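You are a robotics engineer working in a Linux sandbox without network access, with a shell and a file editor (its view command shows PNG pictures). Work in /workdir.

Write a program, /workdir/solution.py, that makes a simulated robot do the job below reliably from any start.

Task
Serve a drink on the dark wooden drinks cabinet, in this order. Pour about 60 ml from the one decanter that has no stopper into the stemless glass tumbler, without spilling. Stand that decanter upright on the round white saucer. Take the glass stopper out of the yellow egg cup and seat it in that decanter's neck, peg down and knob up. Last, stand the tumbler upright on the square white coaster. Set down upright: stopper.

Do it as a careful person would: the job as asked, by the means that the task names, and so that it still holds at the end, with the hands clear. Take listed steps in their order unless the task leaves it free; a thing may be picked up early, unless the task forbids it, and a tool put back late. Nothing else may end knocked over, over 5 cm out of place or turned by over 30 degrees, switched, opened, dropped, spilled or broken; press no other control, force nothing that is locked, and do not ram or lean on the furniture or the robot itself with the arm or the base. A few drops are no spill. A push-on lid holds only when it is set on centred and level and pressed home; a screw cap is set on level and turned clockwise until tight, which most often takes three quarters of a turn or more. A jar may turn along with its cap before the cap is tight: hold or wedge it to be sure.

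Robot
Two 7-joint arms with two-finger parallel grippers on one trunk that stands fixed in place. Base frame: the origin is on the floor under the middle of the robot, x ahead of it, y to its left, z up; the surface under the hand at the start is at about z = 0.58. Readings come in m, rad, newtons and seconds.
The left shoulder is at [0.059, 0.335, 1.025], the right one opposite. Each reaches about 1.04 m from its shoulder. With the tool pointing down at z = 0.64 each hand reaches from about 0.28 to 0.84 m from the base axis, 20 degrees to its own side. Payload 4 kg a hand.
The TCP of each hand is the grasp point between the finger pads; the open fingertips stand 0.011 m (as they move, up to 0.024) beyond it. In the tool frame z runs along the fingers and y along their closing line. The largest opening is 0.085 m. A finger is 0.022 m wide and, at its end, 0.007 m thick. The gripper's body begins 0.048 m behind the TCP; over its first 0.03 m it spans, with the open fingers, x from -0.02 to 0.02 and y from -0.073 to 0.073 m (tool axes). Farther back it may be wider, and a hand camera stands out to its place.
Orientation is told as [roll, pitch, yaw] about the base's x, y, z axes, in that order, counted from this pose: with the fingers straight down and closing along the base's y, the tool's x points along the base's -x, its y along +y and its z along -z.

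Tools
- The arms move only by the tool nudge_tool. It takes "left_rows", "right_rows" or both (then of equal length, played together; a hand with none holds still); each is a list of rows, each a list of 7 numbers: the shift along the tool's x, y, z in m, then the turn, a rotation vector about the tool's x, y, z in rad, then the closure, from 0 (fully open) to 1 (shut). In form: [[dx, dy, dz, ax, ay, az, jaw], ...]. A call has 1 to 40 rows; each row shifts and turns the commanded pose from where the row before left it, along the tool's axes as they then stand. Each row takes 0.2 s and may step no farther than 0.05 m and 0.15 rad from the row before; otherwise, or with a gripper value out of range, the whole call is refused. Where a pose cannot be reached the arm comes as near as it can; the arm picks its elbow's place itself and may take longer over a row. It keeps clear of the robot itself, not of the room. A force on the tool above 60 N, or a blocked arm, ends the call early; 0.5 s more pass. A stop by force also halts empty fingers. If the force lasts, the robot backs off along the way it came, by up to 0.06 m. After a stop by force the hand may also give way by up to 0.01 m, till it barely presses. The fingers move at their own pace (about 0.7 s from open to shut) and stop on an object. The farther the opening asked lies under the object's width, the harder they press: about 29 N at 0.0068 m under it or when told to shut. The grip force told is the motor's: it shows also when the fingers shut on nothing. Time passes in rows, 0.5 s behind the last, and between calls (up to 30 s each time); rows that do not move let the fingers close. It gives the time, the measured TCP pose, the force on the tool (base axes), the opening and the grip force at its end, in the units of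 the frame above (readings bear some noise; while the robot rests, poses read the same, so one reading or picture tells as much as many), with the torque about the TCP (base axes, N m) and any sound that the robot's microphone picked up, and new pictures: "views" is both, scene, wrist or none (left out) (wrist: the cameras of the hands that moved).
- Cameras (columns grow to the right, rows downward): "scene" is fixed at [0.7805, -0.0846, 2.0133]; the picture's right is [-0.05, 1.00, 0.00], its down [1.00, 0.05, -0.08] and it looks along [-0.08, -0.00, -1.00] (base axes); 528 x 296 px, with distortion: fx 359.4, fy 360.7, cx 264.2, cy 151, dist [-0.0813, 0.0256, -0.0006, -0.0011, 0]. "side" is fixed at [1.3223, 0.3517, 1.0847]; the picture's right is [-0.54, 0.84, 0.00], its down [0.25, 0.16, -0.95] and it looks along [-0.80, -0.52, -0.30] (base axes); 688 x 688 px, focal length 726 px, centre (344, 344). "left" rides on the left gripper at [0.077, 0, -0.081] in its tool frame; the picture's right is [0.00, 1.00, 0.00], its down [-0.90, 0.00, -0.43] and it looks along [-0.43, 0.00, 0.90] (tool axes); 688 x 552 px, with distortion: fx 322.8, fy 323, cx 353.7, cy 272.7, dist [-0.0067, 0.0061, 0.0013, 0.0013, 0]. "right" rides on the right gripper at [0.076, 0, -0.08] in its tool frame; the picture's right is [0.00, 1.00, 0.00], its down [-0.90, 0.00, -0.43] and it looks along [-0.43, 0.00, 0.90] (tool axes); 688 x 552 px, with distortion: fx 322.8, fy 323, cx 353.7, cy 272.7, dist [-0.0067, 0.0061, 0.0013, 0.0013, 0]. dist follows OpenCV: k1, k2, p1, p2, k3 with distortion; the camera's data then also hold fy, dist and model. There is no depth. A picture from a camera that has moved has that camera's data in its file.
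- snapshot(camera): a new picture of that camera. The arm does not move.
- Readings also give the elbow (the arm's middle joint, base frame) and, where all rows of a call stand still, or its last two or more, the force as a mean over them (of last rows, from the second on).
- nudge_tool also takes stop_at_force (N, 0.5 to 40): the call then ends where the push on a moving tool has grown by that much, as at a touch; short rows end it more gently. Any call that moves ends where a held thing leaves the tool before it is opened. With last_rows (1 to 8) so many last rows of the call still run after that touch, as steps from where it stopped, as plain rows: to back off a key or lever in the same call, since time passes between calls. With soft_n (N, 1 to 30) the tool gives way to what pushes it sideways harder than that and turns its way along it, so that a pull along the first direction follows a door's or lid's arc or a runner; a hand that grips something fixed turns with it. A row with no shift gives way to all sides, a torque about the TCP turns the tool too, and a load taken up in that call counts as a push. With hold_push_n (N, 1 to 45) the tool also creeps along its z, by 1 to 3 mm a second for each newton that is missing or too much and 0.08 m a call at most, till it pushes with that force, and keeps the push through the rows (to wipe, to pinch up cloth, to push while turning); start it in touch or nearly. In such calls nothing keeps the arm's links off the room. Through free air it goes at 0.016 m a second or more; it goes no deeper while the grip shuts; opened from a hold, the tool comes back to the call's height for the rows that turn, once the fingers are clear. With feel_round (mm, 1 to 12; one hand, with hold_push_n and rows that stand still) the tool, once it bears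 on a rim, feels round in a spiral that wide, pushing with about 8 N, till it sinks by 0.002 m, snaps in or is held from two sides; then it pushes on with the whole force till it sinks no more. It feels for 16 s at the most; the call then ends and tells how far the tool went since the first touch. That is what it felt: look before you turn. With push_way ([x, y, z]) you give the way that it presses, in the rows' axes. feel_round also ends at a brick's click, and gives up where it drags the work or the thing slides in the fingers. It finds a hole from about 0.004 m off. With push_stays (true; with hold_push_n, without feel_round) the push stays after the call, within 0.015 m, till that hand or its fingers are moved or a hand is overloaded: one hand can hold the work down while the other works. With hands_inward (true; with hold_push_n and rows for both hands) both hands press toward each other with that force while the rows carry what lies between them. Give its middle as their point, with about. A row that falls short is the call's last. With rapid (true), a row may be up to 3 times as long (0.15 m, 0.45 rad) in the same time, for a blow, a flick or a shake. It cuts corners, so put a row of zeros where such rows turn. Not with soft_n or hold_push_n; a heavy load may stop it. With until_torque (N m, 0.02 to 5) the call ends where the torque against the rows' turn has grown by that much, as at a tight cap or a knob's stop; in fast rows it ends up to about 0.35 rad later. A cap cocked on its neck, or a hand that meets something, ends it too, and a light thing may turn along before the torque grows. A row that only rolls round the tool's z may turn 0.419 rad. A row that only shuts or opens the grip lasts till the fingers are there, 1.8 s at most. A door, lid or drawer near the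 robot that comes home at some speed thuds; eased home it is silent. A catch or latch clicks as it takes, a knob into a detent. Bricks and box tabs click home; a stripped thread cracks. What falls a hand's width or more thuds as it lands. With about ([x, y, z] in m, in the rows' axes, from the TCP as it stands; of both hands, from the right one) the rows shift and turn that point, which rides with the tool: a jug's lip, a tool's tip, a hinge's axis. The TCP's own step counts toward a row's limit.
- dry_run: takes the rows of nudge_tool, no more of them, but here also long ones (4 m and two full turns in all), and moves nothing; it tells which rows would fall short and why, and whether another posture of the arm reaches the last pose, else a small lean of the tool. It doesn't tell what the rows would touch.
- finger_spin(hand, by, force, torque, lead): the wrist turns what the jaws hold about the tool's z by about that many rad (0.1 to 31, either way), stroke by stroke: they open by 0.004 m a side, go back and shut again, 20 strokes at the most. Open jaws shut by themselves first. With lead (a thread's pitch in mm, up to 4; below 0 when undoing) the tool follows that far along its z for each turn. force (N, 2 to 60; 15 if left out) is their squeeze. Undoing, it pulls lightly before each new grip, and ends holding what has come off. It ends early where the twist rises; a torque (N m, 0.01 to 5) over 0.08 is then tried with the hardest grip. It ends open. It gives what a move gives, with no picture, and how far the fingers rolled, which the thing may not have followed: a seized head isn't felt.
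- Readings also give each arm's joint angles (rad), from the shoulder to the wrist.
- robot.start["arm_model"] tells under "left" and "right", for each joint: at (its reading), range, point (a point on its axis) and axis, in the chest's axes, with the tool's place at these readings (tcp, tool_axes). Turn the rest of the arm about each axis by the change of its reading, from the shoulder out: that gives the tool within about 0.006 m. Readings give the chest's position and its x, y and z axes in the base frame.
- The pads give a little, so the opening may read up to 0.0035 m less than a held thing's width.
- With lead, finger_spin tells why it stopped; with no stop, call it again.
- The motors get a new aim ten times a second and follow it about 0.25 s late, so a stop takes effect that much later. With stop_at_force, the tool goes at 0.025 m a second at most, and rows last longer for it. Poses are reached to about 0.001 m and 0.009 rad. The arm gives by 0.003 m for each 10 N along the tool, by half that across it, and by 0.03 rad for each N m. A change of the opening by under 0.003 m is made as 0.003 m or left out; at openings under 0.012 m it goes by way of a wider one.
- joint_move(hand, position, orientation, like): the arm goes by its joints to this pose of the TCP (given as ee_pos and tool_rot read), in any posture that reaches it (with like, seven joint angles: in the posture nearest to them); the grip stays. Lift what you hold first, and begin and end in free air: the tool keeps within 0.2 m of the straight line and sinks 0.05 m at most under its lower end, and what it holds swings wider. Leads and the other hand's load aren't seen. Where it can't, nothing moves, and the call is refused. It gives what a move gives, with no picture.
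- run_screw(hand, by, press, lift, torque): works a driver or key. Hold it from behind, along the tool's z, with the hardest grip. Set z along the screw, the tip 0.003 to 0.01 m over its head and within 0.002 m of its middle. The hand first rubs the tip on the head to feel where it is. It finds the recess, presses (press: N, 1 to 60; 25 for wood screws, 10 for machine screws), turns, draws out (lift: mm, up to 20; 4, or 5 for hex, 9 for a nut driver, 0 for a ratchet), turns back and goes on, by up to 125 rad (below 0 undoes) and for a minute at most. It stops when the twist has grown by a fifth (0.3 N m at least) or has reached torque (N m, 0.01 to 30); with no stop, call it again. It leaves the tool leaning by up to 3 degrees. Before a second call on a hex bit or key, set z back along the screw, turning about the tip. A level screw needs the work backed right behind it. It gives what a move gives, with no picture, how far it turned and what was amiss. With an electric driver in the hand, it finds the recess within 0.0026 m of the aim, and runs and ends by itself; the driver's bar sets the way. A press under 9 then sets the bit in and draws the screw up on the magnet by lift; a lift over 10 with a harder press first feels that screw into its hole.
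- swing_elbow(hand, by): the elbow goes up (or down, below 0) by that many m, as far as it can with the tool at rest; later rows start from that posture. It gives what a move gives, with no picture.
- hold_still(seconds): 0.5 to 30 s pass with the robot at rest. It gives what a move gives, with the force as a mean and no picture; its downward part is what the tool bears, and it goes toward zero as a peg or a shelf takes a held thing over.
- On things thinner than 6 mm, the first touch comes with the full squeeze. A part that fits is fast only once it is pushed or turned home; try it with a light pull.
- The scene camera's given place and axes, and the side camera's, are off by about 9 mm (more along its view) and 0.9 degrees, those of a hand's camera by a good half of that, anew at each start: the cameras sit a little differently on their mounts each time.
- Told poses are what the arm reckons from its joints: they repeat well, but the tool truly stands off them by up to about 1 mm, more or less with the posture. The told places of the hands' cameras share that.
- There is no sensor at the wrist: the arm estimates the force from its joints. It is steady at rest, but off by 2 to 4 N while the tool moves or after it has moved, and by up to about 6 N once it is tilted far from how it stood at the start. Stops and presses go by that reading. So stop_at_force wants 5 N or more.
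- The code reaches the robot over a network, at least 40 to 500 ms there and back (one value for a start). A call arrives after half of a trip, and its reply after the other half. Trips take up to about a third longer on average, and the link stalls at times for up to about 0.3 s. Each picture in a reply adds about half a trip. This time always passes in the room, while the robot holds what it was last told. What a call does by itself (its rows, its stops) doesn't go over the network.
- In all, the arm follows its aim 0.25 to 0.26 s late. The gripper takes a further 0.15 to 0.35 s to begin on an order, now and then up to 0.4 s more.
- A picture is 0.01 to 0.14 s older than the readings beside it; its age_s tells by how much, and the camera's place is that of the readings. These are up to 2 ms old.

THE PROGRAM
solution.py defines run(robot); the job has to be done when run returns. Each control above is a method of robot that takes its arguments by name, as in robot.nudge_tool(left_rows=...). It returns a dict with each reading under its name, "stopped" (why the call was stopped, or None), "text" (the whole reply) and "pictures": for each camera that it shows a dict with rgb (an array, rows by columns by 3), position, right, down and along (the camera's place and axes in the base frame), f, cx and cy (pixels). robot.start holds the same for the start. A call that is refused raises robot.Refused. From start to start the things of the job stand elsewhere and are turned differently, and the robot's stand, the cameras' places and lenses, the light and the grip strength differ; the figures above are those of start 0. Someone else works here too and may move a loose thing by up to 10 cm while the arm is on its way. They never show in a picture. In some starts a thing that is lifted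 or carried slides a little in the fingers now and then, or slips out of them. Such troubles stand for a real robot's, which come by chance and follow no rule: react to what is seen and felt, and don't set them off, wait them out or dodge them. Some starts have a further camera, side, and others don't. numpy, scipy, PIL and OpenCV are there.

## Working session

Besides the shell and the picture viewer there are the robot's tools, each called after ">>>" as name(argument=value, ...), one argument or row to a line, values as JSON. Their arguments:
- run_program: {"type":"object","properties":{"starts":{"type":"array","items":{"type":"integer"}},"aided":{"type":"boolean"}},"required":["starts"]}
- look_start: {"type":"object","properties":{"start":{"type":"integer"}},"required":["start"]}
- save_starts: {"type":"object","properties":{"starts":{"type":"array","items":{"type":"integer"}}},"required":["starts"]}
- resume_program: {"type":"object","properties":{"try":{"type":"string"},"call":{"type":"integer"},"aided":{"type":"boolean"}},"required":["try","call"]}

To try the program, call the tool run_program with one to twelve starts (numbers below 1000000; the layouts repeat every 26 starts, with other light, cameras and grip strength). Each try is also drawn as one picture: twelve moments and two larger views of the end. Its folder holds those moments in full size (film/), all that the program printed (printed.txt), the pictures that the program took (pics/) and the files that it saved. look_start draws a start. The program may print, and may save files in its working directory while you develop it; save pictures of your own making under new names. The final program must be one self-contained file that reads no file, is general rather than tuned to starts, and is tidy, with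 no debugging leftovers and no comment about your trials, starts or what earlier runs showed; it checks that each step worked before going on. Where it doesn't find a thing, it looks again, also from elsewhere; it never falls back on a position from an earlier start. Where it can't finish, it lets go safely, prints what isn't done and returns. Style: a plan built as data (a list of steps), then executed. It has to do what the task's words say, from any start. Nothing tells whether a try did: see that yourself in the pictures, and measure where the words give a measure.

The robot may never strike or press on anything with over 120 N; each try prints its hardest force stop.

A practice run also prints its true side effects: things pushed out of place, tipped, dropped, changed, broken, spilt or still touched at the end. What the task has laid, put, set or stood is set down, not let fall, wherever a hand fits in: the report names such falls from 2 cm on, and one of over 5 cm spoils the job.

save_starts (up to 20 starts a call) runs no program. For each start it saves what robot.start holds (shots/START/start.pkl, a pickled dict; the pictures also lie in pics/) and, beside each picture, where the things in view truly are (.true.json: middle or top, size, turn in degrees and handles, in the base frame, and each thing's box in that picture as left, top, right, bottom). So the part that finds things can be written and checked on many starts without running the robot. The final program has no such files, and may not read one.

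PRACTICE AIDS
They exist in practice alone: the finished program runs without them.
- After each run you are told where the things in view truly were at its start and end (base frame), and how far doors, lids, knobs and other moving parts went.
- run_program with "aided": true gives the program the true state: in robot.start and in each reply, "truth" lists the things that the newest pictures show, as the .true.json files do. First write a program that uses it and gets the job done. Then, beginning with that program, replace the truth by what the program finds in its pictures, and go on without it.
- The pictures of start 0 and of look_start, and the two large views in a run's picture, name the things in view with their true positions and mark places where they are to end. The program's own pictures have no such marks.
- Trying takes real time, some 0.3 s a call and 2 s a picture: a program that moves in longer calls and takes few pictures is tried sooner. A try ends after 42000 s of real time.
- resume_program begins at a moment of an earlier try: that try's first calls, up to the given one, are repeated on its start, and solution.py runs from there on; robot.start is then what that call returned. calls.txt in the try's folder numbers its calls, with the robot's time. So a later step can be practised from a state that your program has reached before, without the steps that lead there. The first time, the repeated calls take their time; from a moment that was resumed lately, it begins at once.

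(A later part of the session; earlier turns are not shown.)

```bash
cd /workdir && wc -l src/*.py && cat src/a_head.py src/d_arm.py src/e_plan.py
```

```text
  106 src/a_head.py
  195 src/b_view.py
  126 src/c_things.py
  114 src/d_arm.py
  291 src/e_plan.py
   84 src/f_hands.py
  248 src/g_eyes.py
  615 src/h_job.py
 1779 total
"""Serve a drink on the drinks cabinet.

The program finds the cabinet in the scene picture, surveys its top with the hand cameras and
finds each thing by the outline that its shape must have there. Every motion is tried out on a
model of the arms (reach, joint ranges, shoulder torque, clearance) before it is made. One hand
pours while the other one watches the level in the tumbler. The job itself is the list PLAN.

Lengths are in metres, in the base frame. Headings, dips, tilts and swivels are in degrees.
"""
import warnings
from collections import namedtuple
from contextlib import suppress
from copy import copy
from dataclasses import dataclass, replace
from functools import partial
from itertools import product

import cv2
import numpy as np
from scipy.optimize import least_squares
from scipy.sparse.csgraph import dijkstra
from scipy.spatial.transform import Rotation

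HANDS = ("left", "right")
UP = np.array([0.0, 0.0, 1.0])
TOP = 0.58                          # height of the cabinet's top
CABINET = np.array([0.20, 0.48])    # half its depth and half its length
OPENING = 0.085                     # of a gripper


class Trouble(Exception):
    """A step cannot go on as planned."""


class Refusal(Trouble):
    """The robot would not make a call."""


# ------------------------------------------------------------------------------------ geometry

TOOL_DOWN = np.diag([-1.0, 1.0, -1.0])


def unit(v):
    return v / np.linalg.norm(v, axis=-1, keepdims=True)


def dot(a, b):
    return np.sum(a * b, axis=-1)


def apart(a, b):
    """Distance between two places, seen from above."""
    return float(np.hypot(a[0] - b[0], a[1] - b[1]))


def at_height(place, z):
    return np.array([place[0], place[1], z])


def level(heading):
    return np.array([np.cos(np.radians(heading)), np.sin(np.radians(heading)), 0.0])


def bearing(v):
    return float(np.degrees(np.arctan2(v[1], v[0])))


def turn(vector):
    return cv2.Rodrigues(np.asarray(vector, float))[0]


def turn_between(a, b):
    """Rotation vector, in the axes of a, that takes a to b."""
    return Rotation.from_matrix(np.swapaxes(a, -1, -2) @ b).as_rotvec()


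def swing_onto(a, b):
    """The least turn that takes the direction a onto b."""
    normal = np.cross(a, b)
    sine = np.linalg.norm(normal, axis=-1, keepdims=True)
    return Rotation.from_rotvec(normal / (sine + 1e-12) * np.arctan2(sine, dot(a, b)[..., None])).as_matrix()


def facing(heading, dip):
    """Tool axes with the fingers along the heading, dipped, closing level, the camera on top."""
    h, d = np.radians(heading), np.radians(dip)
    ch, sh, cd, sd = np.cos(h), np.sin(h), np.cos(d), np.sin(d)
    return np.array([[ch * sd, sh, ch * cd], [sh * sd, -ch, sh * cd], [cd, 0.0, -sd]])


def axes_of(angles):
    return Rotation.from_euler("xyz", angles).as_matrix() @ TOOL_DOWN


def angles_of(axes):
    with warnings.catch_warnings():
        warnings.simplefilter("ignore")
        return Rotation.from_matrix(axes @ TOOL_DOWN).as_euler("xyz")


def ring(radius, z, count):
    a = np.linspace(0, 2 * np.pi, count, endpoint=False)
    return np.column_stack([radius * np.cos(a), radius * np.sin(a), np.full(count, z)])


# ------------------------------------------------------------------------------------ the arms

# Balls that cover the hand: x, y, z in the tool frame, the radius, and how far y follows the jaw.
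HAND_BALLS = np.array(
    [(0, 0, z, 0.047, 0) for z in (-0.26, -0.215, -0.17, -0.125)]
    + [(0, 0, -0.085, 0.038, 0), (0.086, 0, -0.098, 0.027, 0), (-0.046, 0, -0.103, 0.026, 0)]
    + [(x, side * y, z, r, side * follows) for side in (-1, 1) for x, y, z, r, follows in (
        (0.055, 0.026, -0.158, 0.027, 0), (0, 0.040, -0.066, 0.024, 0.25), (0, 0.014, -0.036, 0.016, 0.9),
        (0, 0.003, -0.012, 0.012, 1), (0, 0.003, 0.008, 0.012, 1))])
# Balls that cover the links: from which joint to which, how far along, and the radius.
LINK_BALLS = [(1, 3, t, 0.055) for t in (0.4, 0.6, 0.8)] + [(1, 3, 1.0, 0.066)] + [
    (3, 5, t, 0.05) for t in (0.25, 0.5, 0.75)] + [(3, 5, 1.0, 0.056)]
# Masses of the links and the hand (kg), placed the same way; 7 stands for the TCP.
LINK_MASSES = [(1, 3, 0.51, 2.33), (3, 5, 0.50, 1.61), (5, 7, 0.45, 2.18)]
SHOULDER_TORQUE = 34.8              # N m that the shoulder lifts with, reckoned by these masses


class Arm:
    """Kinematics of one arm, for many postures at a time (the first axis of every array)."""

    def __init__(self, model, chest):
        self.rest = np.array(model["at"])
        self.low, self.high = np.array(model["range"]).T
        self.points = np.vstack([model["point"], model["tcp"]]) + chest
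        self.axes = unit(np.array(model["axis"]))
        self.tool = np.array(model["tool_axes"]).T
        self.skews = [np.cross(np.eye(3), axis) for axis in self.axes]
        points, axes, tool = self.forward(np.zeros((1, 7)))
        self.upright_tool = tool[0]
        self.senses = np.sign(axes[0].sum(axis=1))
        self.shoulder = at_height(points[0, 0], points[0, 1, 2])
        self.lengths = np.diff(points[0, 1::2, 2])

    def forward(self, q):
        """Joint points with the TCP last, joint axes, and the tool's axes."""
        axes_now = np.tile(np.eye(3), (len(q), 1, 1))
        points, axes = [np.tile(self.points[0], (len(q), 1))], []
        for i, skew in enumerate(self.skews):
            a = (q[:, i] - self.rest[i])[:, None, None]
            axes.append(axes_now @ self.axes[i])
            axes_now = axes_now @ (np.eye(3) + np.sin(a) * skew + (1 - np.cos(a)) * (skew @ skew))
            points.append(points[-1] + axes_now @ (self.points[i + 1] - self.points[i]))
        return np.stack(points, 1), np.stack(axes, 1), axes_now @ self.tool

    def pose(self, q):
        points, _, tool = self.forward(np.array([q]))
        return points[0, 7], tool[0]

    def elbow_circle(self, wrist):
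        """The way to the wrist, and up and left across it."""
        along = unit(wrist - self.shoulder)
        up = unit(UP - along * along[:, 2:])
        return along, up, np.cross(up, along)

    def swivel(self, q):
        """How far the elbow stands round from its highest place, to the left above zero."""
        points = self.forward(q)[0]
        _, up, left = self.elbow_circle(points[:, 5])
        elbow = points[:, 3] - self.shoulder
        return np.degrees(np.arctan2(dot(elbow, left), dot(elbow, up)))

    def approach(self, q, position, axes, rounds=2):
        """The least joint motion to a pose, as the robot makes it; also what is left of the way."""
        for _ in range(rounds):
            points, joints, tool = self.forward(q)
            error = np.hstack([position - points[:, 7], 0.5 * np.cross(tool, axes, axis=1).sum(axis=2)])
            moves = np.concatenate([np.cross(joints, points[:, 7:] - points[:, :7]), joints], axis=2)
            square = np.swapaxes(moves, 1, 2) @ moves + 1e-5 * np.eye(6)
            q = q + (moves @ np.linalg.solve(square, error[:, :, None]))[:, :, 0]
        return q, np.abs(error).max(axis=1)

    def posture(self, position, axes, swivel, flipped):
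        """Joint angles for poses, swivels and either turn of the wrist, and whether they reach."""
        upper, fore, hand = self.lengths
        wrist = position - hand * axes[:, :, 2]
        span = np.linalg.norm(wrist - self.shoulder, axis=1, keepdims=True)
        along, up, left = self.elbow_circle(wrist)
        ahead = np.clip((span ** 2 + upper ** 2 - fore ** 2) / (2 * span), -upper, upper - 1e-4)
        s = np.radians(swivel)[:, None]
        elbow = ahead * along + np.sqrt(upper ** 2 - ahead ** 2) * (np.cos(s) * up + np.sin(s) * left)
        frame, angles = np.tile(np.eye(3), (len(position), 1, 1)), []
        for link in (elbow, wrist - self.shoulder - elbow, axes[:, :, 2]):
            x, y, z = (unit(link)[:, None] @ frame)[:, 0].T
            pair = np.column_stack([np.arctan2(y, x), np.arctan2(np.hypot(x, y), z)])
            if len(angles) == 4:
                flip = (np.cos(pair[:, 0]) < 0) != flipped
                pair[flip] = pair[flip] * [1, -1] - np.sign(pair[flip]) * [np.pi, 0]
            frame = frame @ Rotation.from_euler("ZY", pair).as_matrix()
            angles += list(pair.T)
        rest = np.swapaxes(frame, 1, 2) @ axes @ self.upright_tool.T
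        q = np.column_stack(angles + [np.arctan2(rest[:, 1, 0], rest[:, 0, 0])]) * self.senses
        q, error = self.approach(q, position, axes, rounds=4)
        return q, (error < 0.002) & (span[:, 0] < upper + fore)

    def range_left(self, q):
        """Radians to the nearest end of a joint's range; a straight elbow counts as one."""
        return np.minimum(np.minimum(q - self.low, self.high - q).min(axis=1), q[:, 3] - 0.2)

    @staticmethod
    def balls(points, tool, opening):
        """Middles and radii of the balls that cover arm and hand."""
        links = np.stack([points[:, a] + t * (points[:, b] - points[:, a]) for a, b, t, _ in LINK_BALLS], 1)
        hand = HAND_BALLS[:, :3] + np.outer(HAND_BALLS[:, 4], [0, opening / 2, 0])
        middles = np.concatenate([links, points[:, 7:] + hand @ np.swapaxes(tool, 1, 2)], axis=1)
        return middles, np.concatenate([[ball[3] for ball in LINK_BALLS], HAND_BALLS[:, 3]])

    @staticmethod
    def shoulder_torque(points, joints, weight, weight_at):
        moment = weight * (weight_at - points[:, 1])
        for a, b, t, mass in LINK_MASSES:
            moment = moment + 9.81 * mass * (points[:, a] + t * (points[:, b] - points[:, a]) - points[:, 1])
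        return np.abs(dot(np.cross(moment, UP), joints[:, 1]))




# ------------------------------------------------------------------------------------ planning

Leg = namedtuple("Leg", "name position axes q")
LIP_RADIUS = 0.0215
SAG = 0.15                          # share of its tilt by which a decanter may hang back in the grip
# The lip's height over the tumbler's rim at each tilt of the hand.
POUR_PATH = ((0, 0.245), (30, 0.235), (55, 0.165), (75, 0.058), (86, 0.029), (94, 0.026), (114, 0.026))
EASE, CARRY_HEIGHTS = 0.015, (0.035, 0.13)
LEVERS = np.array([0.8, 0.8, 0.5, 0.55, 0.3, 0.3, 0.12])      # about how far a radian of each joint moves the hand
TRAVEL_PRICE = 0.3
CAMERA_AT, CAMERA_LEAN = np.array([0.0765, 0.0, -0.081]), 0.444
CLOSE_LOOK = dict(dips=(15, 27, 39), distances=(0.24, 0.31, 0.4, 0.52))
LEVEL_LOOK = dict(dips=(18, 24, 30), distances=(0.28, 0.34, 0.42))


def camera_place(position, axes):
    return position + axes @ CAMERA_AT


def yawed(axes, degrees):
    return Rotation.from_euler("z", np.radians(degrees)[:, None]).as_matrix() @ axes


def apply(axes, vectors):
    return (axes @ vectors[..., None])[..., 0]


def spans(points, others):
    return np.sqrt(np.abs(dot(points, points)[..., None] - 2 * points @ others.T + dot(others, others)))


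def righted(axes, up):
    """The nearest tool axes at which what is held, with this axis in the tool frame, is upright."""
    return swing_onto(apply(axes, up), UP) @ axes


def pouring_pose(upright, foot, up, rim, side, tilt):
    """Tool poses that hold the lip over a tumbler's rim, rolled to one side from upright ones."""
    ahead = unit(upright[..., 2] * [1, 1, 0])
    mouth = np.cross(UP, ahead) * side
    lip = apply(upright, foot + DECANTER.profile[-1][0] * up) + LIP_RADIUS * mouth
    roll = Rotation.from_rotvec(np.cross(UP, mouth) * np.radians(tilt)).as_matrix()
    over = rim + np.interp(tilt, *np.transpose(POUR_PATH)) * UP - 0.018 * mouth - 0.009 * ahead
    return over - apply(roll, lip), roll @ upright


@dataclass
class Ways:
    """Motions of one arm that are tried side by side; the first axis of each array counts them."""
    q: np.ndarray
    position: np.ndarray
    axes: np.ndarray
    foot: np.ndarray                # of the thing in the hand, in the tool frame
    up: np.ndarray                  # its axis, in the tool frame
    cost: np.ndarray
    choice: np.ndarray              # what the last stage chose
    legs: tuple = ()

    def __len__(self):
        return len(self.cost)

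    def __getitem__(self, index):
        arrays = (self.q, self.position, self.axes, self.foot, self.up, self.cost, self.choice)
        legs = tuple(Leg(leg.name, *(a[index] for a in leg[1:])) for leg in self.legs)
        return Ways(*(a[index] for a in arrays), legs)

    def branch(self, *choices):
        """Each way once for each combination of the choices."""
        grid = np.array(list(product(*choices)), float).reshape(-1, len(choices))
        ways = self[np.repeat(np.arange(len(self)), len(grid))]
        return replace(ways, choice=np.tile(grid, (len(self), 1)))

    def best(self, count):
        """The cheapest ways, none of them much like another."""
        order = np.argsort(self.cost)
        kinds = np.column_stack([np.round(self.q / 0.2), np.round(self.up * 20)])[order]
        return self[order[np.sort(np.unique(kinds, axis=0, return_index=True)[1])[:count]]]

    def leg(self, name):
        return next(leg for leg in self.legs if leg.name == name)


@dataclass
class Planner:
    """Tries motions of one arm among the things and the other arm, and prices what gets through."""
    arm: Arm
    room: Room
    things: list
    other_arm: tuple                # middles and radii of balls
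    limit: float                    # of the strain
    opening: float
    held: Thing = None

    def holding(self, thing):
        return replace(self, things=[t for t in self.things if t is not thing], opening=GRASPS[thing.name].width, held=thing)

    def load_points(self, ways, position, axes):
        """Points on the held thing, and where its weight acts."""
        up = apply(axes, ways.up)
        hanging = unit(up + SAG * (UP - up * up[:, 2:]))
        foot = position + apply(axes, ways.foot) + dot(ways.foot, ways.up)[:, None] * (hanging - up)
        across = unit(np.cross(hanging, axes[:, :, 1] + axes[:, :, 2]))
        frame = np.stack([across, np.cross(hanging, across), hanging], axis=1)
        heights, radii = np.transpose(self.held.shape.profile)
        rings = np.vstack([ring(np.interp(z, heights, radii), z, 9) for z in heights[-1] * np.array([0, 0.21, 0.42, 1])])
        return foot[:, None] + rings @ frame, foot + 0.25 * heights[-1] * hanging

    def strain(self, q, ways=None, near=()):
        """How close postures come to a collision, a joint's end and the torque limit: 1 is too close."""
        points, joints, tool = self.arm.forward(q)
        middles, radii = self.arm.balls(points, tool, self.opening)
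        things = [t for t in self.things if t not in near]
        gap = (self.room.distance(middles, things) - radii).min(axis=1)
        torque = np.zeros(len(q))
        if self.held:
            load, middle = self.load_points(ways, points[:, 7], tool)
            gap = np.minimum(gap, self.room.distance(load, things, cabinet=not near).min(axis=1))
            torque = self.arm.shoulder_torque(points, joints, GRASPS[self.held.name].weight, middle)
            middles, radii = np.concatenate([middles, load[:, ::4]], 1), np.concatenate([radii, np.full(9, 0.03)])
        for some in np.array_split(np.flatnonzero(gap > -0.01), 1 + len(q) * len(self.other_arm[1]) // 20000):
            between = spans(middles[some], self.other_arm[0]) - self.other_arm[1]
            gap[some] = np.minimum(gap[some], (between.min(axis=2) - radii).min(axis=1) - 0.03)
        return np.column_stack([(0.04 - gap) / 0.036, (0.5 - self.arm.range_left(q)) / 0.37,
                                (torque - SHOULDER_TORQUE + 4) / 4]).clip(0)

    def follow(self, ways, name, position, axes, near=(), borne=False):
        """The ways that get on to these poses in a straight line.

        Near are things that the hand comes close to by design; borne means that the cabinet bears the load.
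        """
        if not len(ways):
            return ways
        spin, shift = turn_between(ways.axes, axes), position - ways.position
        steps = 1 + int(max(np.linalg.norm(shift, axis=1).max() / 0.04, np.linalg.norm(spin, axis=1).max() / 0.14))
        limit = np.maximum(self.limit, self.strain(ways.q, ways, near) * [1, 1, 0] + 0.02)
        alive, q, worst = np.arange(len(ways)), ways.q.copy(), np.zeros((len(ways), 3))
        for t in np.arange(1, steps + 1) / steps:
            some = replace(ways, legs=())[alive]
            q[alive], error = self.arm.approach(q[alive], some.position + t * shift[alive],
                                                some.axes @ Rotation.from_rotvec(t * spin[alive]).as_matrix())
            worst[alive] = np.maximum(worst[alive], self.strain(q[alive], some, near) * [1, 1, not borne])
            alive = alive[(error < 0.012) & (worst[alive] <= limit[alive]).all(axis=1)]
            if not len(alive):
                break
        cost = ways.cost + np.sum(worst ** 2, axis=1) + 0.06 * np.abs(q - ways.q).sum(axis=1)
        return replace(ways, q=q, position=position, axes=axes, cost=cost,
                       legs=ways.legs + (Leg(name, position, axes, q),))[alive]

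    def postures(self, name, position, axes, swivels, **fields):
        """Ways that begin at these poses, with the elbow at any of the swivels."""
        blank = np.zeros((len(position), 3))
        ways = Ways(**{"q": np.zeros((len(blank), 7)), "position": position, "axes": axes, "foot": blank,
                       "up": blank, "cost": blank[:, 0], "choice": blank, **fields}).branch(swivels, (0, 1))
        q, reached = self.arm.posture(ways.position, ways.axes, ways.choice[:, 0], ways.choice[:, 1] > 0)
        cost = ways.cost + 0.3 * (ways.choice[:, 0] / 90) ** 2 + 0.03 * np.abs(q[:, 4]) + 0.03 * np.abs(q[:, 6])
        ways = replace(ways, q=q, cost=cost, legs=(Leg(name, ways.position, ways.axes, q),))[reached]
        ways = ways[self.arm.range_left(ways.q) > 0.13]
        strain = self.strain(ways.q)
        return replace(ways, cost=ways.cost + np.sum(strain ** 2, axis=1))[(strain <= self.limit).all(axis=1)]

    def grasp(self, thing, bearer=None):
        """Legs 'before' and 'grasp'."""
        grasp, outward = GRASPS[thing.name], bearing(thing.foot - self.arm.shoulder)
        axes = np.array([facing(outward + a, dip) for a in range(-60, 61, 6) for dip in grasp.dips])
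        up = axes[:, 2]
        foot = [0, 0, grasp.short] - grasp.height * up
        before = thing.foot - apply(axes, foot) - 0.10 * axes[:, :, 2]
        empty = replace(self, opening=grasp.opening)
        ways = empty.postures("before", before, axes, range(-135, 136, 15), foot=foot, up=up)
        return empty.follow(ways, "grasp", ways.position + 0.10 * ways.axes[:, :, 2], ways.axes, near=(thing, bearer))

    def lift(self, ways, bearer=None):
        """Legs 'draw' and 'lift'. A load too far out for the shoulder is drawn nearer just over the top."""
        heavy = GRASPS[self.held.name].weight > 10 and bearer is None
        ways = ways.branch((0, 0.03, 0.06, 0.09) if heavy else (0,), (-25, 0, 25) if heavy else (0,), CARRY_HEIGHTS)
        ways = ways[(ways.choice[:, 0] > 0) | (ways.choice[:, 1] == 0)]
        ways.cost = ways.cost + 12 * ways.choice[:, 0]
        ways = self.follow(ways, "draw", ways.position + EASE * UP, ways.axes, near=(bearer,), borne=True)
        inward = apply(yawed(np.eye(3), ways.choice[:, 1]), unit((self.arm.shoulder - ways.position) * [1, 1, 0]))
        ways = self.follow(ways, "draw", ways.position + ways.choice[:, :1] * inward, ways.axes, near=(bearer,), borne=True)
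        return self.follow(ways, "lift", ways.position + (ways.choice[:, 2:] - EASE) * UP, ways.axes, near=(bearer,))

    def turned(self, ways, places, angles):
        """Upright tool axes that look past places by these angles, seen from the shoulder."""
        axes = righted(ways.axes, ways.up)
        outward, ahead = places - self.arm.shoulder, -axes[:, :, 1]
        now = np.degrees(np.arctan2(ahead[:, 1], ahead[:, 0])) - 90
        return yawed(axes, np.degrees(np.arctan2(outward[..., 1], outward[..., 0])) + angles - now)

    def pour(self, ways, tumbler):
        """Legs 'rise', 'over', 'tilt' and 'pour'; the ways end upright over the tumbler again."""
        rim = tumbler.foot + tumbler.height * UP
        ways = ways.branch(range(-75, 76, 15), (-1, 1))
        upright = self.turned(ways, rim, ways.choice[:, 0])
        height = pouring_pose(upright, ways.foot, ways.up, rim, ways.choice[:, 1:], 0)[0][:, 2:]
        ways = self.follow(ways, "rise", ways.position * [1, 1, 0] + height * UP, ways.axes)
        for tilt, _ in POUR_PATH:
            if not len(ways):
                return ways
            upright = ways.leg("over").axes if tilt else self.turned(ways, rim, ways.choice[:, 0])
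            position, axes = pouring_pose(upright, ways.foot, ways.up, rim, ways.choice[:, 1:], tilt)
            ways = self.follow(ways, "pour" if tilt > 80 else "tilt" if tilt else "over", position, axes,
                               near=(tumbler,) if tilt > 80 else ())
        over = ways.leg("over")
        return replace(ways, q=over.q, position=over.position, axes=over.axes)

    def set_down(self, ways, feet, bearer=None, prices=0.0):
        """Legs 'carry', 'above', 'down' and 'away', to one of the places for the held thing's foot."""
        ways = ways.branch(range(len(feet)), range(-60, 61, 10 if len(feet) == 1 else 20), CARRY_HEIGHTS)
        ways.cost = ways.cost + np.broadcast_to(prices, len(feet))[ways.choice[:, 0].astype(int)] + 2 * ways.choice[:, 2]
        ways = ways[np.isfinite(ways.cost)]

        def goal(some, rise):
            places = feet[some.choice[:, 0].astype(int)]
            axes = self.turned(some, places, some.choice[:, 1])
            return places - apply(axes, some.foot) + rise * UP, axes

        if len(ways):
            height = np.maximum(goal(ways, ways.choice[:, 2:])[0][:, 2:], ways.position[:, 2:])
            ways = self.follow(ways, "carry", ways.position * [1, 1, 0] + height * UP, ways.axes)
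        if len(ways):
            ways = self.follow(ways, "above", *goal(ways, ways.choice[:, 2:]))
        if len(ways):
            ways = self.follow(ways, "down", *goal(ways, 0.0), near=(bearer,))
        empty = replace(self, opening=GRASPS[self.held.name].opening, held=None)
        return empty.follow(ways, "away", ways.position - 0.10 * ways.axes[:, :, 2], ways.axes, near=(bearer,))

    def swept(self, ways, *names):
        """Balls along these legs of the first of the ways."""
        corners = np.array([leg.q[0] for leg in ways.legs if leg.name in names])
        q = np.vstack([corners[:1]] + [np.linspace(a, b, 2 + int(np.abs(b - a).max() / 0.15))[1:]
                                       for a, b in zip(corners, corners[1:])])
        return self.body(q, ways[np.zeros(len(q), int)])

    def body(self, q, ways=None):
        """Balls that cover the arm and its load in all these postures."""
        points, _, tool = self.arm.forward(q)
        middles, radii = self.arm.balls(points, tool, self.opening)
        if self.held:
            load = self.load_points(ways, points[:, 7], tool)[0].reshape(len(q), 4, -1, 3)
            middles = np.concatenate([middles, load.mean(axis=2)], axis=1)
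            radii = np.concatenate([radii, np.linalg.norm(load[0, :, 0] - load[0].mean(axis=1), axis=1)])
        balls = np.column_stack([middles.reshape(-1, 3), np.tile(radii, len(q))])
        balls = balls[np.unique(np.round(balls / [0.03, 0.03, 0.03, 0.01]), axis=0, return_index=True)[1]]
        return balls[:, :3], balls[:, 3]

    def views(self, target, subjects, hiders=None, dips=(28, 40, 52), distances=(0.3, 0.38, 0.48, 0.6), rolls=(0, 90, -90, 180)):
        """Ways with one leg, 'view': the hand's camera looks at the target past whatever may hide it."""
        outward = bearing(target - self.arm.shoulder)
        cameras = [(facing(outward + a, dip), far) for a, dip, far in product(range(-120, 121, 15), dips, distances)]
        eyes = np.array([target - far * axes[:, 2] for axes, far in cameras])
        sight = eyes[:, None] + np.linspace(0.1, 0.9, 17)[:, None] * (target - eyes)[:, None]
        middles, radii = self.other_arm if hiders is None else hiders
        past = np.minimum(self.room.distance(sight, [t for t in self.things if t not in subjects], cabinet=False),
                          (spans(sight, middles) - radii).min(axis=2)).min(axis=1)
        poses = [(eye, axes @ turn([0, 0, roll]) @ turn([0, CAMERA_LEAN, 0]),
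                  30 * max(0.04 - gap, 0) + 4 * (far - distances[0]) + 0.1 * abs(roll))
                 for (axes, far), eye, gap in zip(cameras, eyes, past) if gap > 0.01 for roll in np.radians(rolls)]
        eyes, axes, cost = (np.array([pose[i] for pose in poses]).reshape(-1, *size) for i, size in enumerate(((3,), (3, 3), ())))
        return self.postures("view", eyes - axes @ CAMERA_AT, axes, range(-90, 91, 30), cost=cost)

    def transit(self, start, ways, chance):
        """Postures with free straight lines between them, from start to the beginning of a way; and that way."""
        ends = np.vstack([start, ways.legs[0].q])
        least = (ways.cost + TRAVEL_PRICE * spans(ends[1:] * LEVERS, ends[:1] * LEVERS)[:, 0]).min()
        for count in (0, 400, 1500):
            between = start + chance.uniform(0, 1, (count, 1)) * (ends[chance.integers(1, len(ends), count)] - start)
            between += chance.uniform(0.1, 1, (count, 1)) * chance.normal(size=(count, 7))
            nodes = np.vstack([ends, between[(self.strain(between) < 0.5).all(axis=1)]])
            lengths = spans(nodes * LEVERS, nodes * LEVERS)
            linked = lengths <= np.sort(lengths, axis=1)[:, min(6, len(nodes) - 1), None]
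            linked[0], linked[np.arange(len(nodes)), 1 + lengths[:, 1:len(ends)].argmin(axis=1)] = True, True
            a, b = np.nonzero(np.triu(linked | linked.T, 1))
            strain = self.strain(nodes)
            limit, worst = np.maximum(0.75, np.maximum(strain[a], strain[b]) + 0.02), np.zeros(len(a))
            for t in sorted(np.arange(1, 64) / 64, key=lambda t: t.as_integer_ratio()[1]):
                due = np.flatnonzero((worst < np.inf) & (lengths[a, b] > 0.015 * t.as_integer_ratio()[1]))
                strain = self.strain(nodes[a[due]] + t * (nodes[b[due]] - nodes[a[due]]))
                worst[due] = np.where((strain <= limit[due]).all(axis=1), np.maximum(worst[due], strain[:, 0]), np.inf)
            graph = np.full(lengths.shape, np.inf)
            graph[a, b] = TRAVEL_PRICE * lengths[a, b] + 0.3 * worst ** 2 + 0.05
            costs, before = dijkstra(graph, directed=False, indices=0, return_predecessors=True)
            costs = costs[1:len(ends)] + ways.cost
            if costs.min() < (np.inf if count else least + 0.6):
                route = [1 + np.argmin(costs)]
                while route[0]:
                    route.insert(0, before[route[0]])
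                return nodes[route], ways[[route[-1] - 1]]
        raise Trouble("there is no free path")
```

```bash
cd /workdir && cat src/f_hands.py src/g_eyes.py
```

```text
# ------------------------------------------------------------------------------------ the controls

ROW_TIME = 0.2


class Hands:
    """The robot's controls, in the base frame, and its newest readings."""

    def __init__(self, robot):
        self.robot, self.readings = robot, dict(robot.start)
        self.arms = {hand: Arm(robot.start["arm_model"][hand], np.array(robot.start["chest position"])) for hand in HANDS}
        self.closure = dict.fromkeys(HANDS, 0.0)

    def call(self, control, **arguments):
        try:
            reply = getattr(self.robot, control)(**arguments)
        except self.robot.Refused as refusal:
            raise Refusal(f"{control} was refused: {refusal}") from None
        self.readings.update(reply)
        return reply

    @property
    def time(self):
        return self.readings["t"]

    def joints(self, hand):
        return np.array(self.readings[hand + "_joint angles"])

    def pose(self, hand):
        return np.array(self.readings[hand + "_ee_pos"]), axes_of(self.readings[hand + "_tool_rot"])

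    def width(self, hand):
        return self.readings[hand + "_gripper_width"]

    def wait(self, seconds):
        self.call("hold_still", seconds=seconds)

    def grip(self, hand, opening):
        self.closure[hand] = float(np.clip(1 - opening / OPENING, 0, 1))
        self.call("nudge_tool", **{hand + "_rows": [[0.0] * 6 + [self.closure[hand]]]})

    def trace(self, hand, poses, **options):
        """One row to each of the poses. Tells why the robot stopped early, if it did."""
        (position, axes), rows = self.pose(hand), []
        for next_position, next_axes in poses:
            rows.append([*map(float, (next_position - position) @ axes), *map(float, turn_between(axes, next_axes)),
                         self.closure[hand]])
            position, axes = next_position, next_axes
        return self.call("nudge_tool", **{hand + "_rows": rows}, **options)["stopped"]

    def line(self, hand, position, axes, speed):
        """Poses on a straight line from where the tool is, with a soft start and end."""
        start, start_axes = self.pose(hand)
        spin = turn_between(start_axes, axes)
        count = 1 + int(max(np.linalg.norm(position - start), 0.25 * np.linalg.norm(spin)) / (speed * ROW_TIME))
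        shares = (1 - np.cos(np.linspace(0, np.pi, min(count, 39) + 2)[1:])) / 2
        return [(start + t * (position - start), start_axes @ turn(t * spin)) for t in shares]

    def glide(self, hand, position, axes, speed=0.08, slack=0.02):
        """Move the tool straight to a pose."""
        stopped = self.trace(hand, self.line(hand, position, axes, speed))
        if stopped or np.linalg.norm(self.pose(hand)[0] - position) > slack:
            raise Trouble(f"the {hand} hand did not get there: {stopped or 'it fell short'}")

    def touch(self, hand, position, axes, force, speed=0.02):
        """Move the tool straight toward a pose, and tell whether it met something on the way."""
        return bool(self.trace(hand, self.line(hand, position, axes, speed), stop_at_force=force))

    def swing(self, hand, route):
        """Take the empty hand through these postures, in pieces so short that it keeps to the line."""
        for start, end in zip(route, route[1:]):
            for q in np.linspace(start, end, 1 + int(np.ceil(np.abs((end - start) * LEVERS).max() / 0.6 - 0.005)))[1:]:
                position, axes = self.arms[hand].pose(q)
                reply = self.call("joint_move", hand=hand, position=position.tolist(),
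                                  orientation=angles_of(axes).tolist(), like=q.tolist())
                meant, reached = self.arms[hand].forward(np.array([q, self.joints(hand)]))[0]
                if reply["stopped"] or np.abs(reached - meant).max() > 0.035:
                    raise Trouble(f"the {hand} arm did not get there: {reply['stopped'] or 'it took another posture'}")

    def picture(self, camera):
        picture = self.call("snapshot", camera=camera)["pictures"][camera]
        return dict(picture, camera=camera)


# ------------------------------------------------------------------------------------ finding things

CABINET_TOP = Slab(CABINET, 0.0, "wood", step=0.03)
# Edges of the open fingers' pads in the tool frame, each from one corner to another.
PAD_EDGES = np.array([[(x0, side * y0, z0), (x1, side * y1, z1)] for side in (-1, 1) for x0, y0, z0, x1, y1, z1 in (
    (0.011, 0.0433, -0.0255, 0.011, 0.0433, 0.009), (0.011, 0.0485, -0.0255, 0.011, 0.0485, 0.009),
    (0.011, 0.0433, -0.0255, 0.011, 0.0485, -0.0255), (0.011, 0.0433, 0.009, 0.011, 0.0485, 0.009),
    (0.011, 0.0425, 0.009, -0.011, 0.0425, 0.009), (-0.011, 0.0425, -0.015, -0.011, 0.0425, 0.009))])


def pads(position, axes, eye):
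    """The outline of the open fingers' pads, for each of these places of the tool."""
    start, end = np.moveaxis(PAD_EDGES @ axes.T, 1, 0)[:, :, None]
    points = position[:, None] + (start + Round.shares(10)[:, None] * (end - start)).reshape(-1, 3)
    return points, np.cross(np.repeat(end - start, 10, axis=1).reshape(-1, 3), eye - points), np.ones(points.shape[:2], bool)


pads.colour = None
BALL = np.vstack([ring(np.cos(a), np.sin(a), 10) for a in np.linspace(-1.2, 1.2, 5)])


def gripper_parts(width):
    """Corners of the convex parts of a gripper, in the tool frame."""
    y = width / 2
    tip = np.sqrt(0.057 ** 2 - (y - 0.005) ** 2) - 0.032
    sections = ((0.0115, ((y - 0.001, tip), (y + 0.008, tip), (y + 0.013, tip - 0.04), (y - 0.001, tip - 0.04))),
                (0.0195, ((y + 0.002, tip - 0.04), (y + 0.014, tip - 0.045), (0.02, -0.08), (0.006, -0.075))),
                (0.0135, ((y + 0.014, tip - 0.035), (y + 0.026, tip - 0.04), (0.07, -0.08), (0.05, -0.085))),
                (0.02, ((0, -0.054), (0.025, -0.054), (0.04, -0.085), (0, -0.085))))
    return [np.array([(x, side * y, z) for x in (-half, half) for y, z in corners])
            for half, corners in sections for side in (-1, 1)]


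def on_top(values, z=TOP):
    return np.column_stack([values[:, :2], np.full(len(values), z)])


class Eyes:
    """Finds the things in pictures, and learns how each camera really sits on its mount."""

    def __init__(self, hands):
        self.hands, self.room = hands, None
        self.mounts = {camera: np.zeros(6) for camera in (*HANDS, "scene")}

    def look(self, camera):
        """A new view, with what the arms hide in it."""
        picture, hiders = self.hands.picture(camera), []
        for hand in HANDS:
            position, axes = self.hands.pose(hand)
            hiders += [position + part @ axes.T for part in gripper_parts(self.hands.width(hand))]
            if hand != camera:
                points, _, tool = self.hands.arms[hand].forward(self.hands.joints(hand)[None])
                middles, radii = Arm.balls(points, tool, 0.0)
                hiders += [middle + radius * BALL for middle, radius in zip(middles[0], radii) if radius > 0.025]
        if camera in HANDS:
            picture["position"] = camera_place(*self.hands.pose(camera))
        view = View(picture, self.mounts, hiders)
        view.tool = self.hands.pose(camera) if camera in HANDS and self.hands.width(camera) > OPENING - 0.001 else None
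        return view

    def place(self, shape, views, about, reach, others=()):
        """The best match of an upright thing beside others, within reach of a place and at its height: score and foot."""
        outline = shape.outline

        def score(values, coarse):
            feet = on_top(values, about[2])
            axis = np.column_stack([np.cos(values[:, 2]), np.sin(values[:, 2])]) if values.shape[1] > 2 else UP
            fit = np.full(len(feet), -1.0)
            gaps = [np.hypot(*(feet - t.foot)[:, :2].T) - 0.75 * (t.shape.bulk[0][0] + shape.bulk[0][0]) for t in others]
            some = np.flatnonzero(np.min([self.room.inside(feet) + 0.02] + gaps, axis=0) > 0)
            if len(some):
                fit[some] = match(outline, feet[some], axis if axis is UP else axis[some], views, coarse)[0]
            return fit

        turned = isinstance(outline, Slab)
        step = min(0.01 if outline.colour else 0.006, reach / 2)
        count = round(reach / step)
        fit, best = search(score, [*about[:2], *[0] * turned], (step, step, 0.22)[:2 + turned], (count, count, 3)[:2 + turned],
                           rivals=1 + min(count // 4, 4))
        return fit, at_height(best, about[2])

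    def find_cabinet(self, views):
        """Find the cabinet's top: anywhere at first, later near where it was found before."""
        def score(values, coarse):
            return match(CABINET_TOP, on_top(values), np.column_stack([np.cos(values[:, 2]), np.sin(values[:, 2])]),
                         views, coarse)[0]

        if self.room:
            fit, best = search(score, [*self.room.middle[:2], np.radians(self.room.heading)], (0.015, 0.015, 0.025), (4, 4, 2), 0.001)
        else:
            fit, best = search(score, (0.7, 0, 0), (0.05, 0.05, 0.09), (8, 14, 18), 0.002, rivals=4)
        if fit < 0.15:
            raise Trouble("the cabinet is not to be seen")
        heading = np.degrees(best[2])
        self.room = Room(best[:2], heading if level(heading)[:2] @ best[:2] > 0 else heading + 180)
        return self.room

    def calibrate(self, views, things, reach):
        """Fit the cameras' mounts, and the things' places, to where each view shows them and the hand's own pads."""
        marks = []                  # view, number of the thing, points about it, and their pixels
        for view in views:
            for number, thing in enumerate(things):
                fit, foot = self.place(thing.shape, [view], thing.foot, reach * (2 if view.camera == "scene" else 1))
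                if fit > thing.shape.clear * (1.6 if thing.shape.outline.colour == "white" else 1):
                    middle = (0.5 * thing.height + foot[2] - TOP) * UP[None]
                    marks.append((view, number, middle, view.project(at_height(foot, TOP) + middle)[0]))
            if view.tool:
                (position, axes), bare = view.tool, view.hidden_by(())
                fit, seen_at = search(lambda places, coarse: match(pads, places, axes, [bare], coarse)[0],
                                      position, [0.004] * 3, 5, 0.0001, rivals=3)
                corners = PAD_EDGES[:, 0].reshape(2, -1, 3).mean(axis=1) @ axes.T
                if fit > 0.25:
                    marks.append((view, len(things), position + corners, view.project(seen_at + corners)[0]))
        cameras = list(self.mounts)

        def misses(values):
            mounts, feet = values[:6 * len(cameras)].reshape(-1, 6), on_top(values[6 * len(cameras):].reshape(-1, 2))
            feet = np.vstack([feet, np.zeros(3)])
            return np.concatenate([((view.project(feet[number] + points, mounts[cameras.index(view.camera)])[0] - pixels)
                                    / (1.5 if number == len(things) else 0.5)).ravel() for view, number, points, pixels in marks]
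                                  + [(mounts / np.repeat([0.015, 0.012], 3)).ravel(), (values - start) / 0.1])

        start = np.concatenate([*self.mounts.values(), *(thing.foot[:2] for thing in things)])
        values = least_squares(misses, start, loss="soft_l1", x_scale=0.001).x
        self.mounts.update(zip(cameras, values[:6 * len(cameras)].reshape(-1, 6)))
        for thing, foot in zip(things, on_top(values[6 * len(cameras):].reshape(-1, 2))):
            thing.foot = at_height(foot, thing.foot[2])
        for view in views:
            view.mask()

    def find_decanter(self, views, others):
        """The clearest decanter beside the others, of whatever height: its match, how well a knob matches on it, itself."""
        _, about = self.place(decanter_shape(0.19, False), views, self.room.place(0, 0), CABINET[1] + 0.05, others)
        fit, foot, height = max(((*self.place(decanter_shape(height, False), views, about, 0.006), height)
                                 for height in np.arange(0.171, 0.225, 0.005)), key=lambda found: found[0])
        knobs = foot + (height - PEG + np.linspace(-0.004, 0.006, 6))[:, None] * UP
        knob = match(Round(ball=(*KNOB, 200), step=0.004), knobs, UP, views, 0.002)[0].max()
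        return fit, knob, Thing(decanter_shape(height, True), foot)

    def find_all(self, views):
        """Everything on the cabinet, from views that cover its top."""
        def find(shape, least, bearer=None):
            fit, foot = (self.place(shape, views, bearer.seat, 0.012) if bearer else
                         self.place(shape, views, self.room.place(0, 0), CABINET[1] + 0.05, things))
            if fit < least:
                raise Trouble(f"the {shape.name} is not to be seen")
            things.append(Thing(shape, foot))

        things, openness = [], {}
        for shape in (EGG_CUP, SAUCER, COASTER):
            find(shape, 0.5 * shape.clear)
        self.calibrate(views, things, 0.03)
        self.find_cabinet(views)
        while len(openness) < 6:
            fit, knob, thing = self.find_decanter(views, things)
            if fit < thing.shape.clear:
                break
            things.append(thing)
            openness[thing] = self.place(DECANTER, views, thing.foot, 0.006)[0] - knob
        best, second = sorted([0, 0, *openness.values()], reverse=True)[:2]
        if best < second + 0.07:
            raise Trouble("it does not show which decanter has no stopper")
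        max(openness, key=openness.get).shape = DECANTER
        find(STOPPER, STOPPER.clear, bearer=things[0])
        find(TUMBLER, TUMBLER.clear)
        with suppress(Trouble):
            for _ in range(8):
                find(GLASS, GLASS.clear)
        self.calibrate(views, things[1:], 0.008)
        things[0].foot = at_height(next(t for t in things if t.shape is STOPPER).foot, TOP)
        return things

    @staticmethod
    def under_neck(views, foot, reach):
        """The place under the lip of the open decanter, which may lean; foot is where it matches as if upright."""
        def score(values, coarse):
            lips = on_top(values, foot[2] + 0.2)
            up = unit(lips - foot - 0.07 * UP)
            return sum(match(part, lips - 0.2 * up, up, views, coarse)[0] for part in NECK)

        return at_height(search(score, foot[:2], (0.003, 0.003), round(reach / 0.003), rivals=3)[1], foot[2])

    def see_in_hand(self, hold, views):
        """Correct how a held thing sits between the pads, where it may have slid or swung."""
        position, axes = self.hands.pose(hold.hand)
        closing = np.array([0.0, 1.0, 0.0])

        def seats(values):
            swing = Rotation.from_rotvec(values[:, 2:] * closing)
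            return swing.apply(hold.foot + values[:, :2] @ [hold.up, np.cross(closing, hold.up)]), swing.apply(hold.up)

        def score(values, coarse):
            foot, up = seats(values)
            fit = match(hold.thing.shape.outline, position + foot @ axes.T, up @ axes.T, views, coarse)[0]
            return fit - 0.01 * np.linalg.norm(values / (0.008, 0.004, 0.08), axis=1)

        fit, best = search(score, np.zeros(3), (0.003, 0.003, 0.025), (6, 6, 9), rivals=3)
        hold.foot, hold.up = (a[0] for a in seats(best[None]))
        return fit


class Gauge:
    """Reads the tumbler from a camera at rest: the drink darkens it, from its floor in front to the surface behind."""

    BAND = 8                        # so many steps on one side of an edge are compared with as many on the other

    def __init__(self, tumbler, view):
        self.foot, self.eye = tumbler.foot, view.eye
        self.before, self.floors = self.brightness(view), []
        self.outline = self.outline_in(view)

    def outline_in(self, view):
        return match(TUMBLER.outline, self.foot[None], UP, [view], 0.003)[0][0]

    def in_place(self, view):
        return self.outline_in(view) > 0.5 * self.outline - 0.02

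    @staticmethod
    def brightness(view):
        return cv2.GaussianBlur(view.rgb[..., 0].astype(np.float32), (0, 0), 0.8) + 2

    def edge(self, view, darkening, heights, side):
        """The height on the far (1) or near (-1) wall at which the darkening ends, along these heights; or None."""
        outward = side * np.array([level(bearing(self.foot - self.eye) + a) for a in range(-52, 53, 4)])
        z = heights[:, None, None]
        darker, seen = view.at(darkening, self.foot + z * UP + np.interp(z, *np.transpose(BOWL)) * outward)
        sums = np.cumsum(np.pad(cv2.blur(darker.clip(-0.1, 0.45), (3, 1)), ((1, 0), (0, 0))), axis=0)
        bands = (sums[self.BAND:] - sums[:-self.BAND]) / self.BAND
        edges = bands[:-self.BAND] - bands[self.BAND:].clip(0)
        found = (heights[:-1] + np.diff(heights) / 2)[edges.argmax(axis=0) + self.BAND - 1]
        agreed = np.abs(found - found[:, None]) < 0.0016
        agreed &= (edges.max(axis=0) > 0.05) & seen.all(axis=0)
        most = agreed[agreed.sum(axis=1).argmax()]
        return float(found[most].mean()) if most.mean() > 0.3 else None

    def read(self, view):
        """The millilitres in the tumbler, or None where no drink shows above what was there at first."""
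        ratio = self.brightness(view) / self.before
        darkening, floor = 1 - ratio / np.median(ratio[::4, ::4]), BOWL[0][0]
        surface = self.edge(view, darkening, np.arange(0.005, 0.056, 0.0005), 1)
        if surface is None:
            return None
        seen_floor = self.edge(view, darkening, floor + np.arange(0.009, -0.011, -0.0005), -1)
        self.floors += [seen_floor] * (seen_floor is not None)
        depth = max(surface - np.median(self.floors or [floor]), 0.0)
        return 1e6 * np.pi * np.interp(floor + depth / 2, *np.transpose(BOWL)) ** 2 * depth
```

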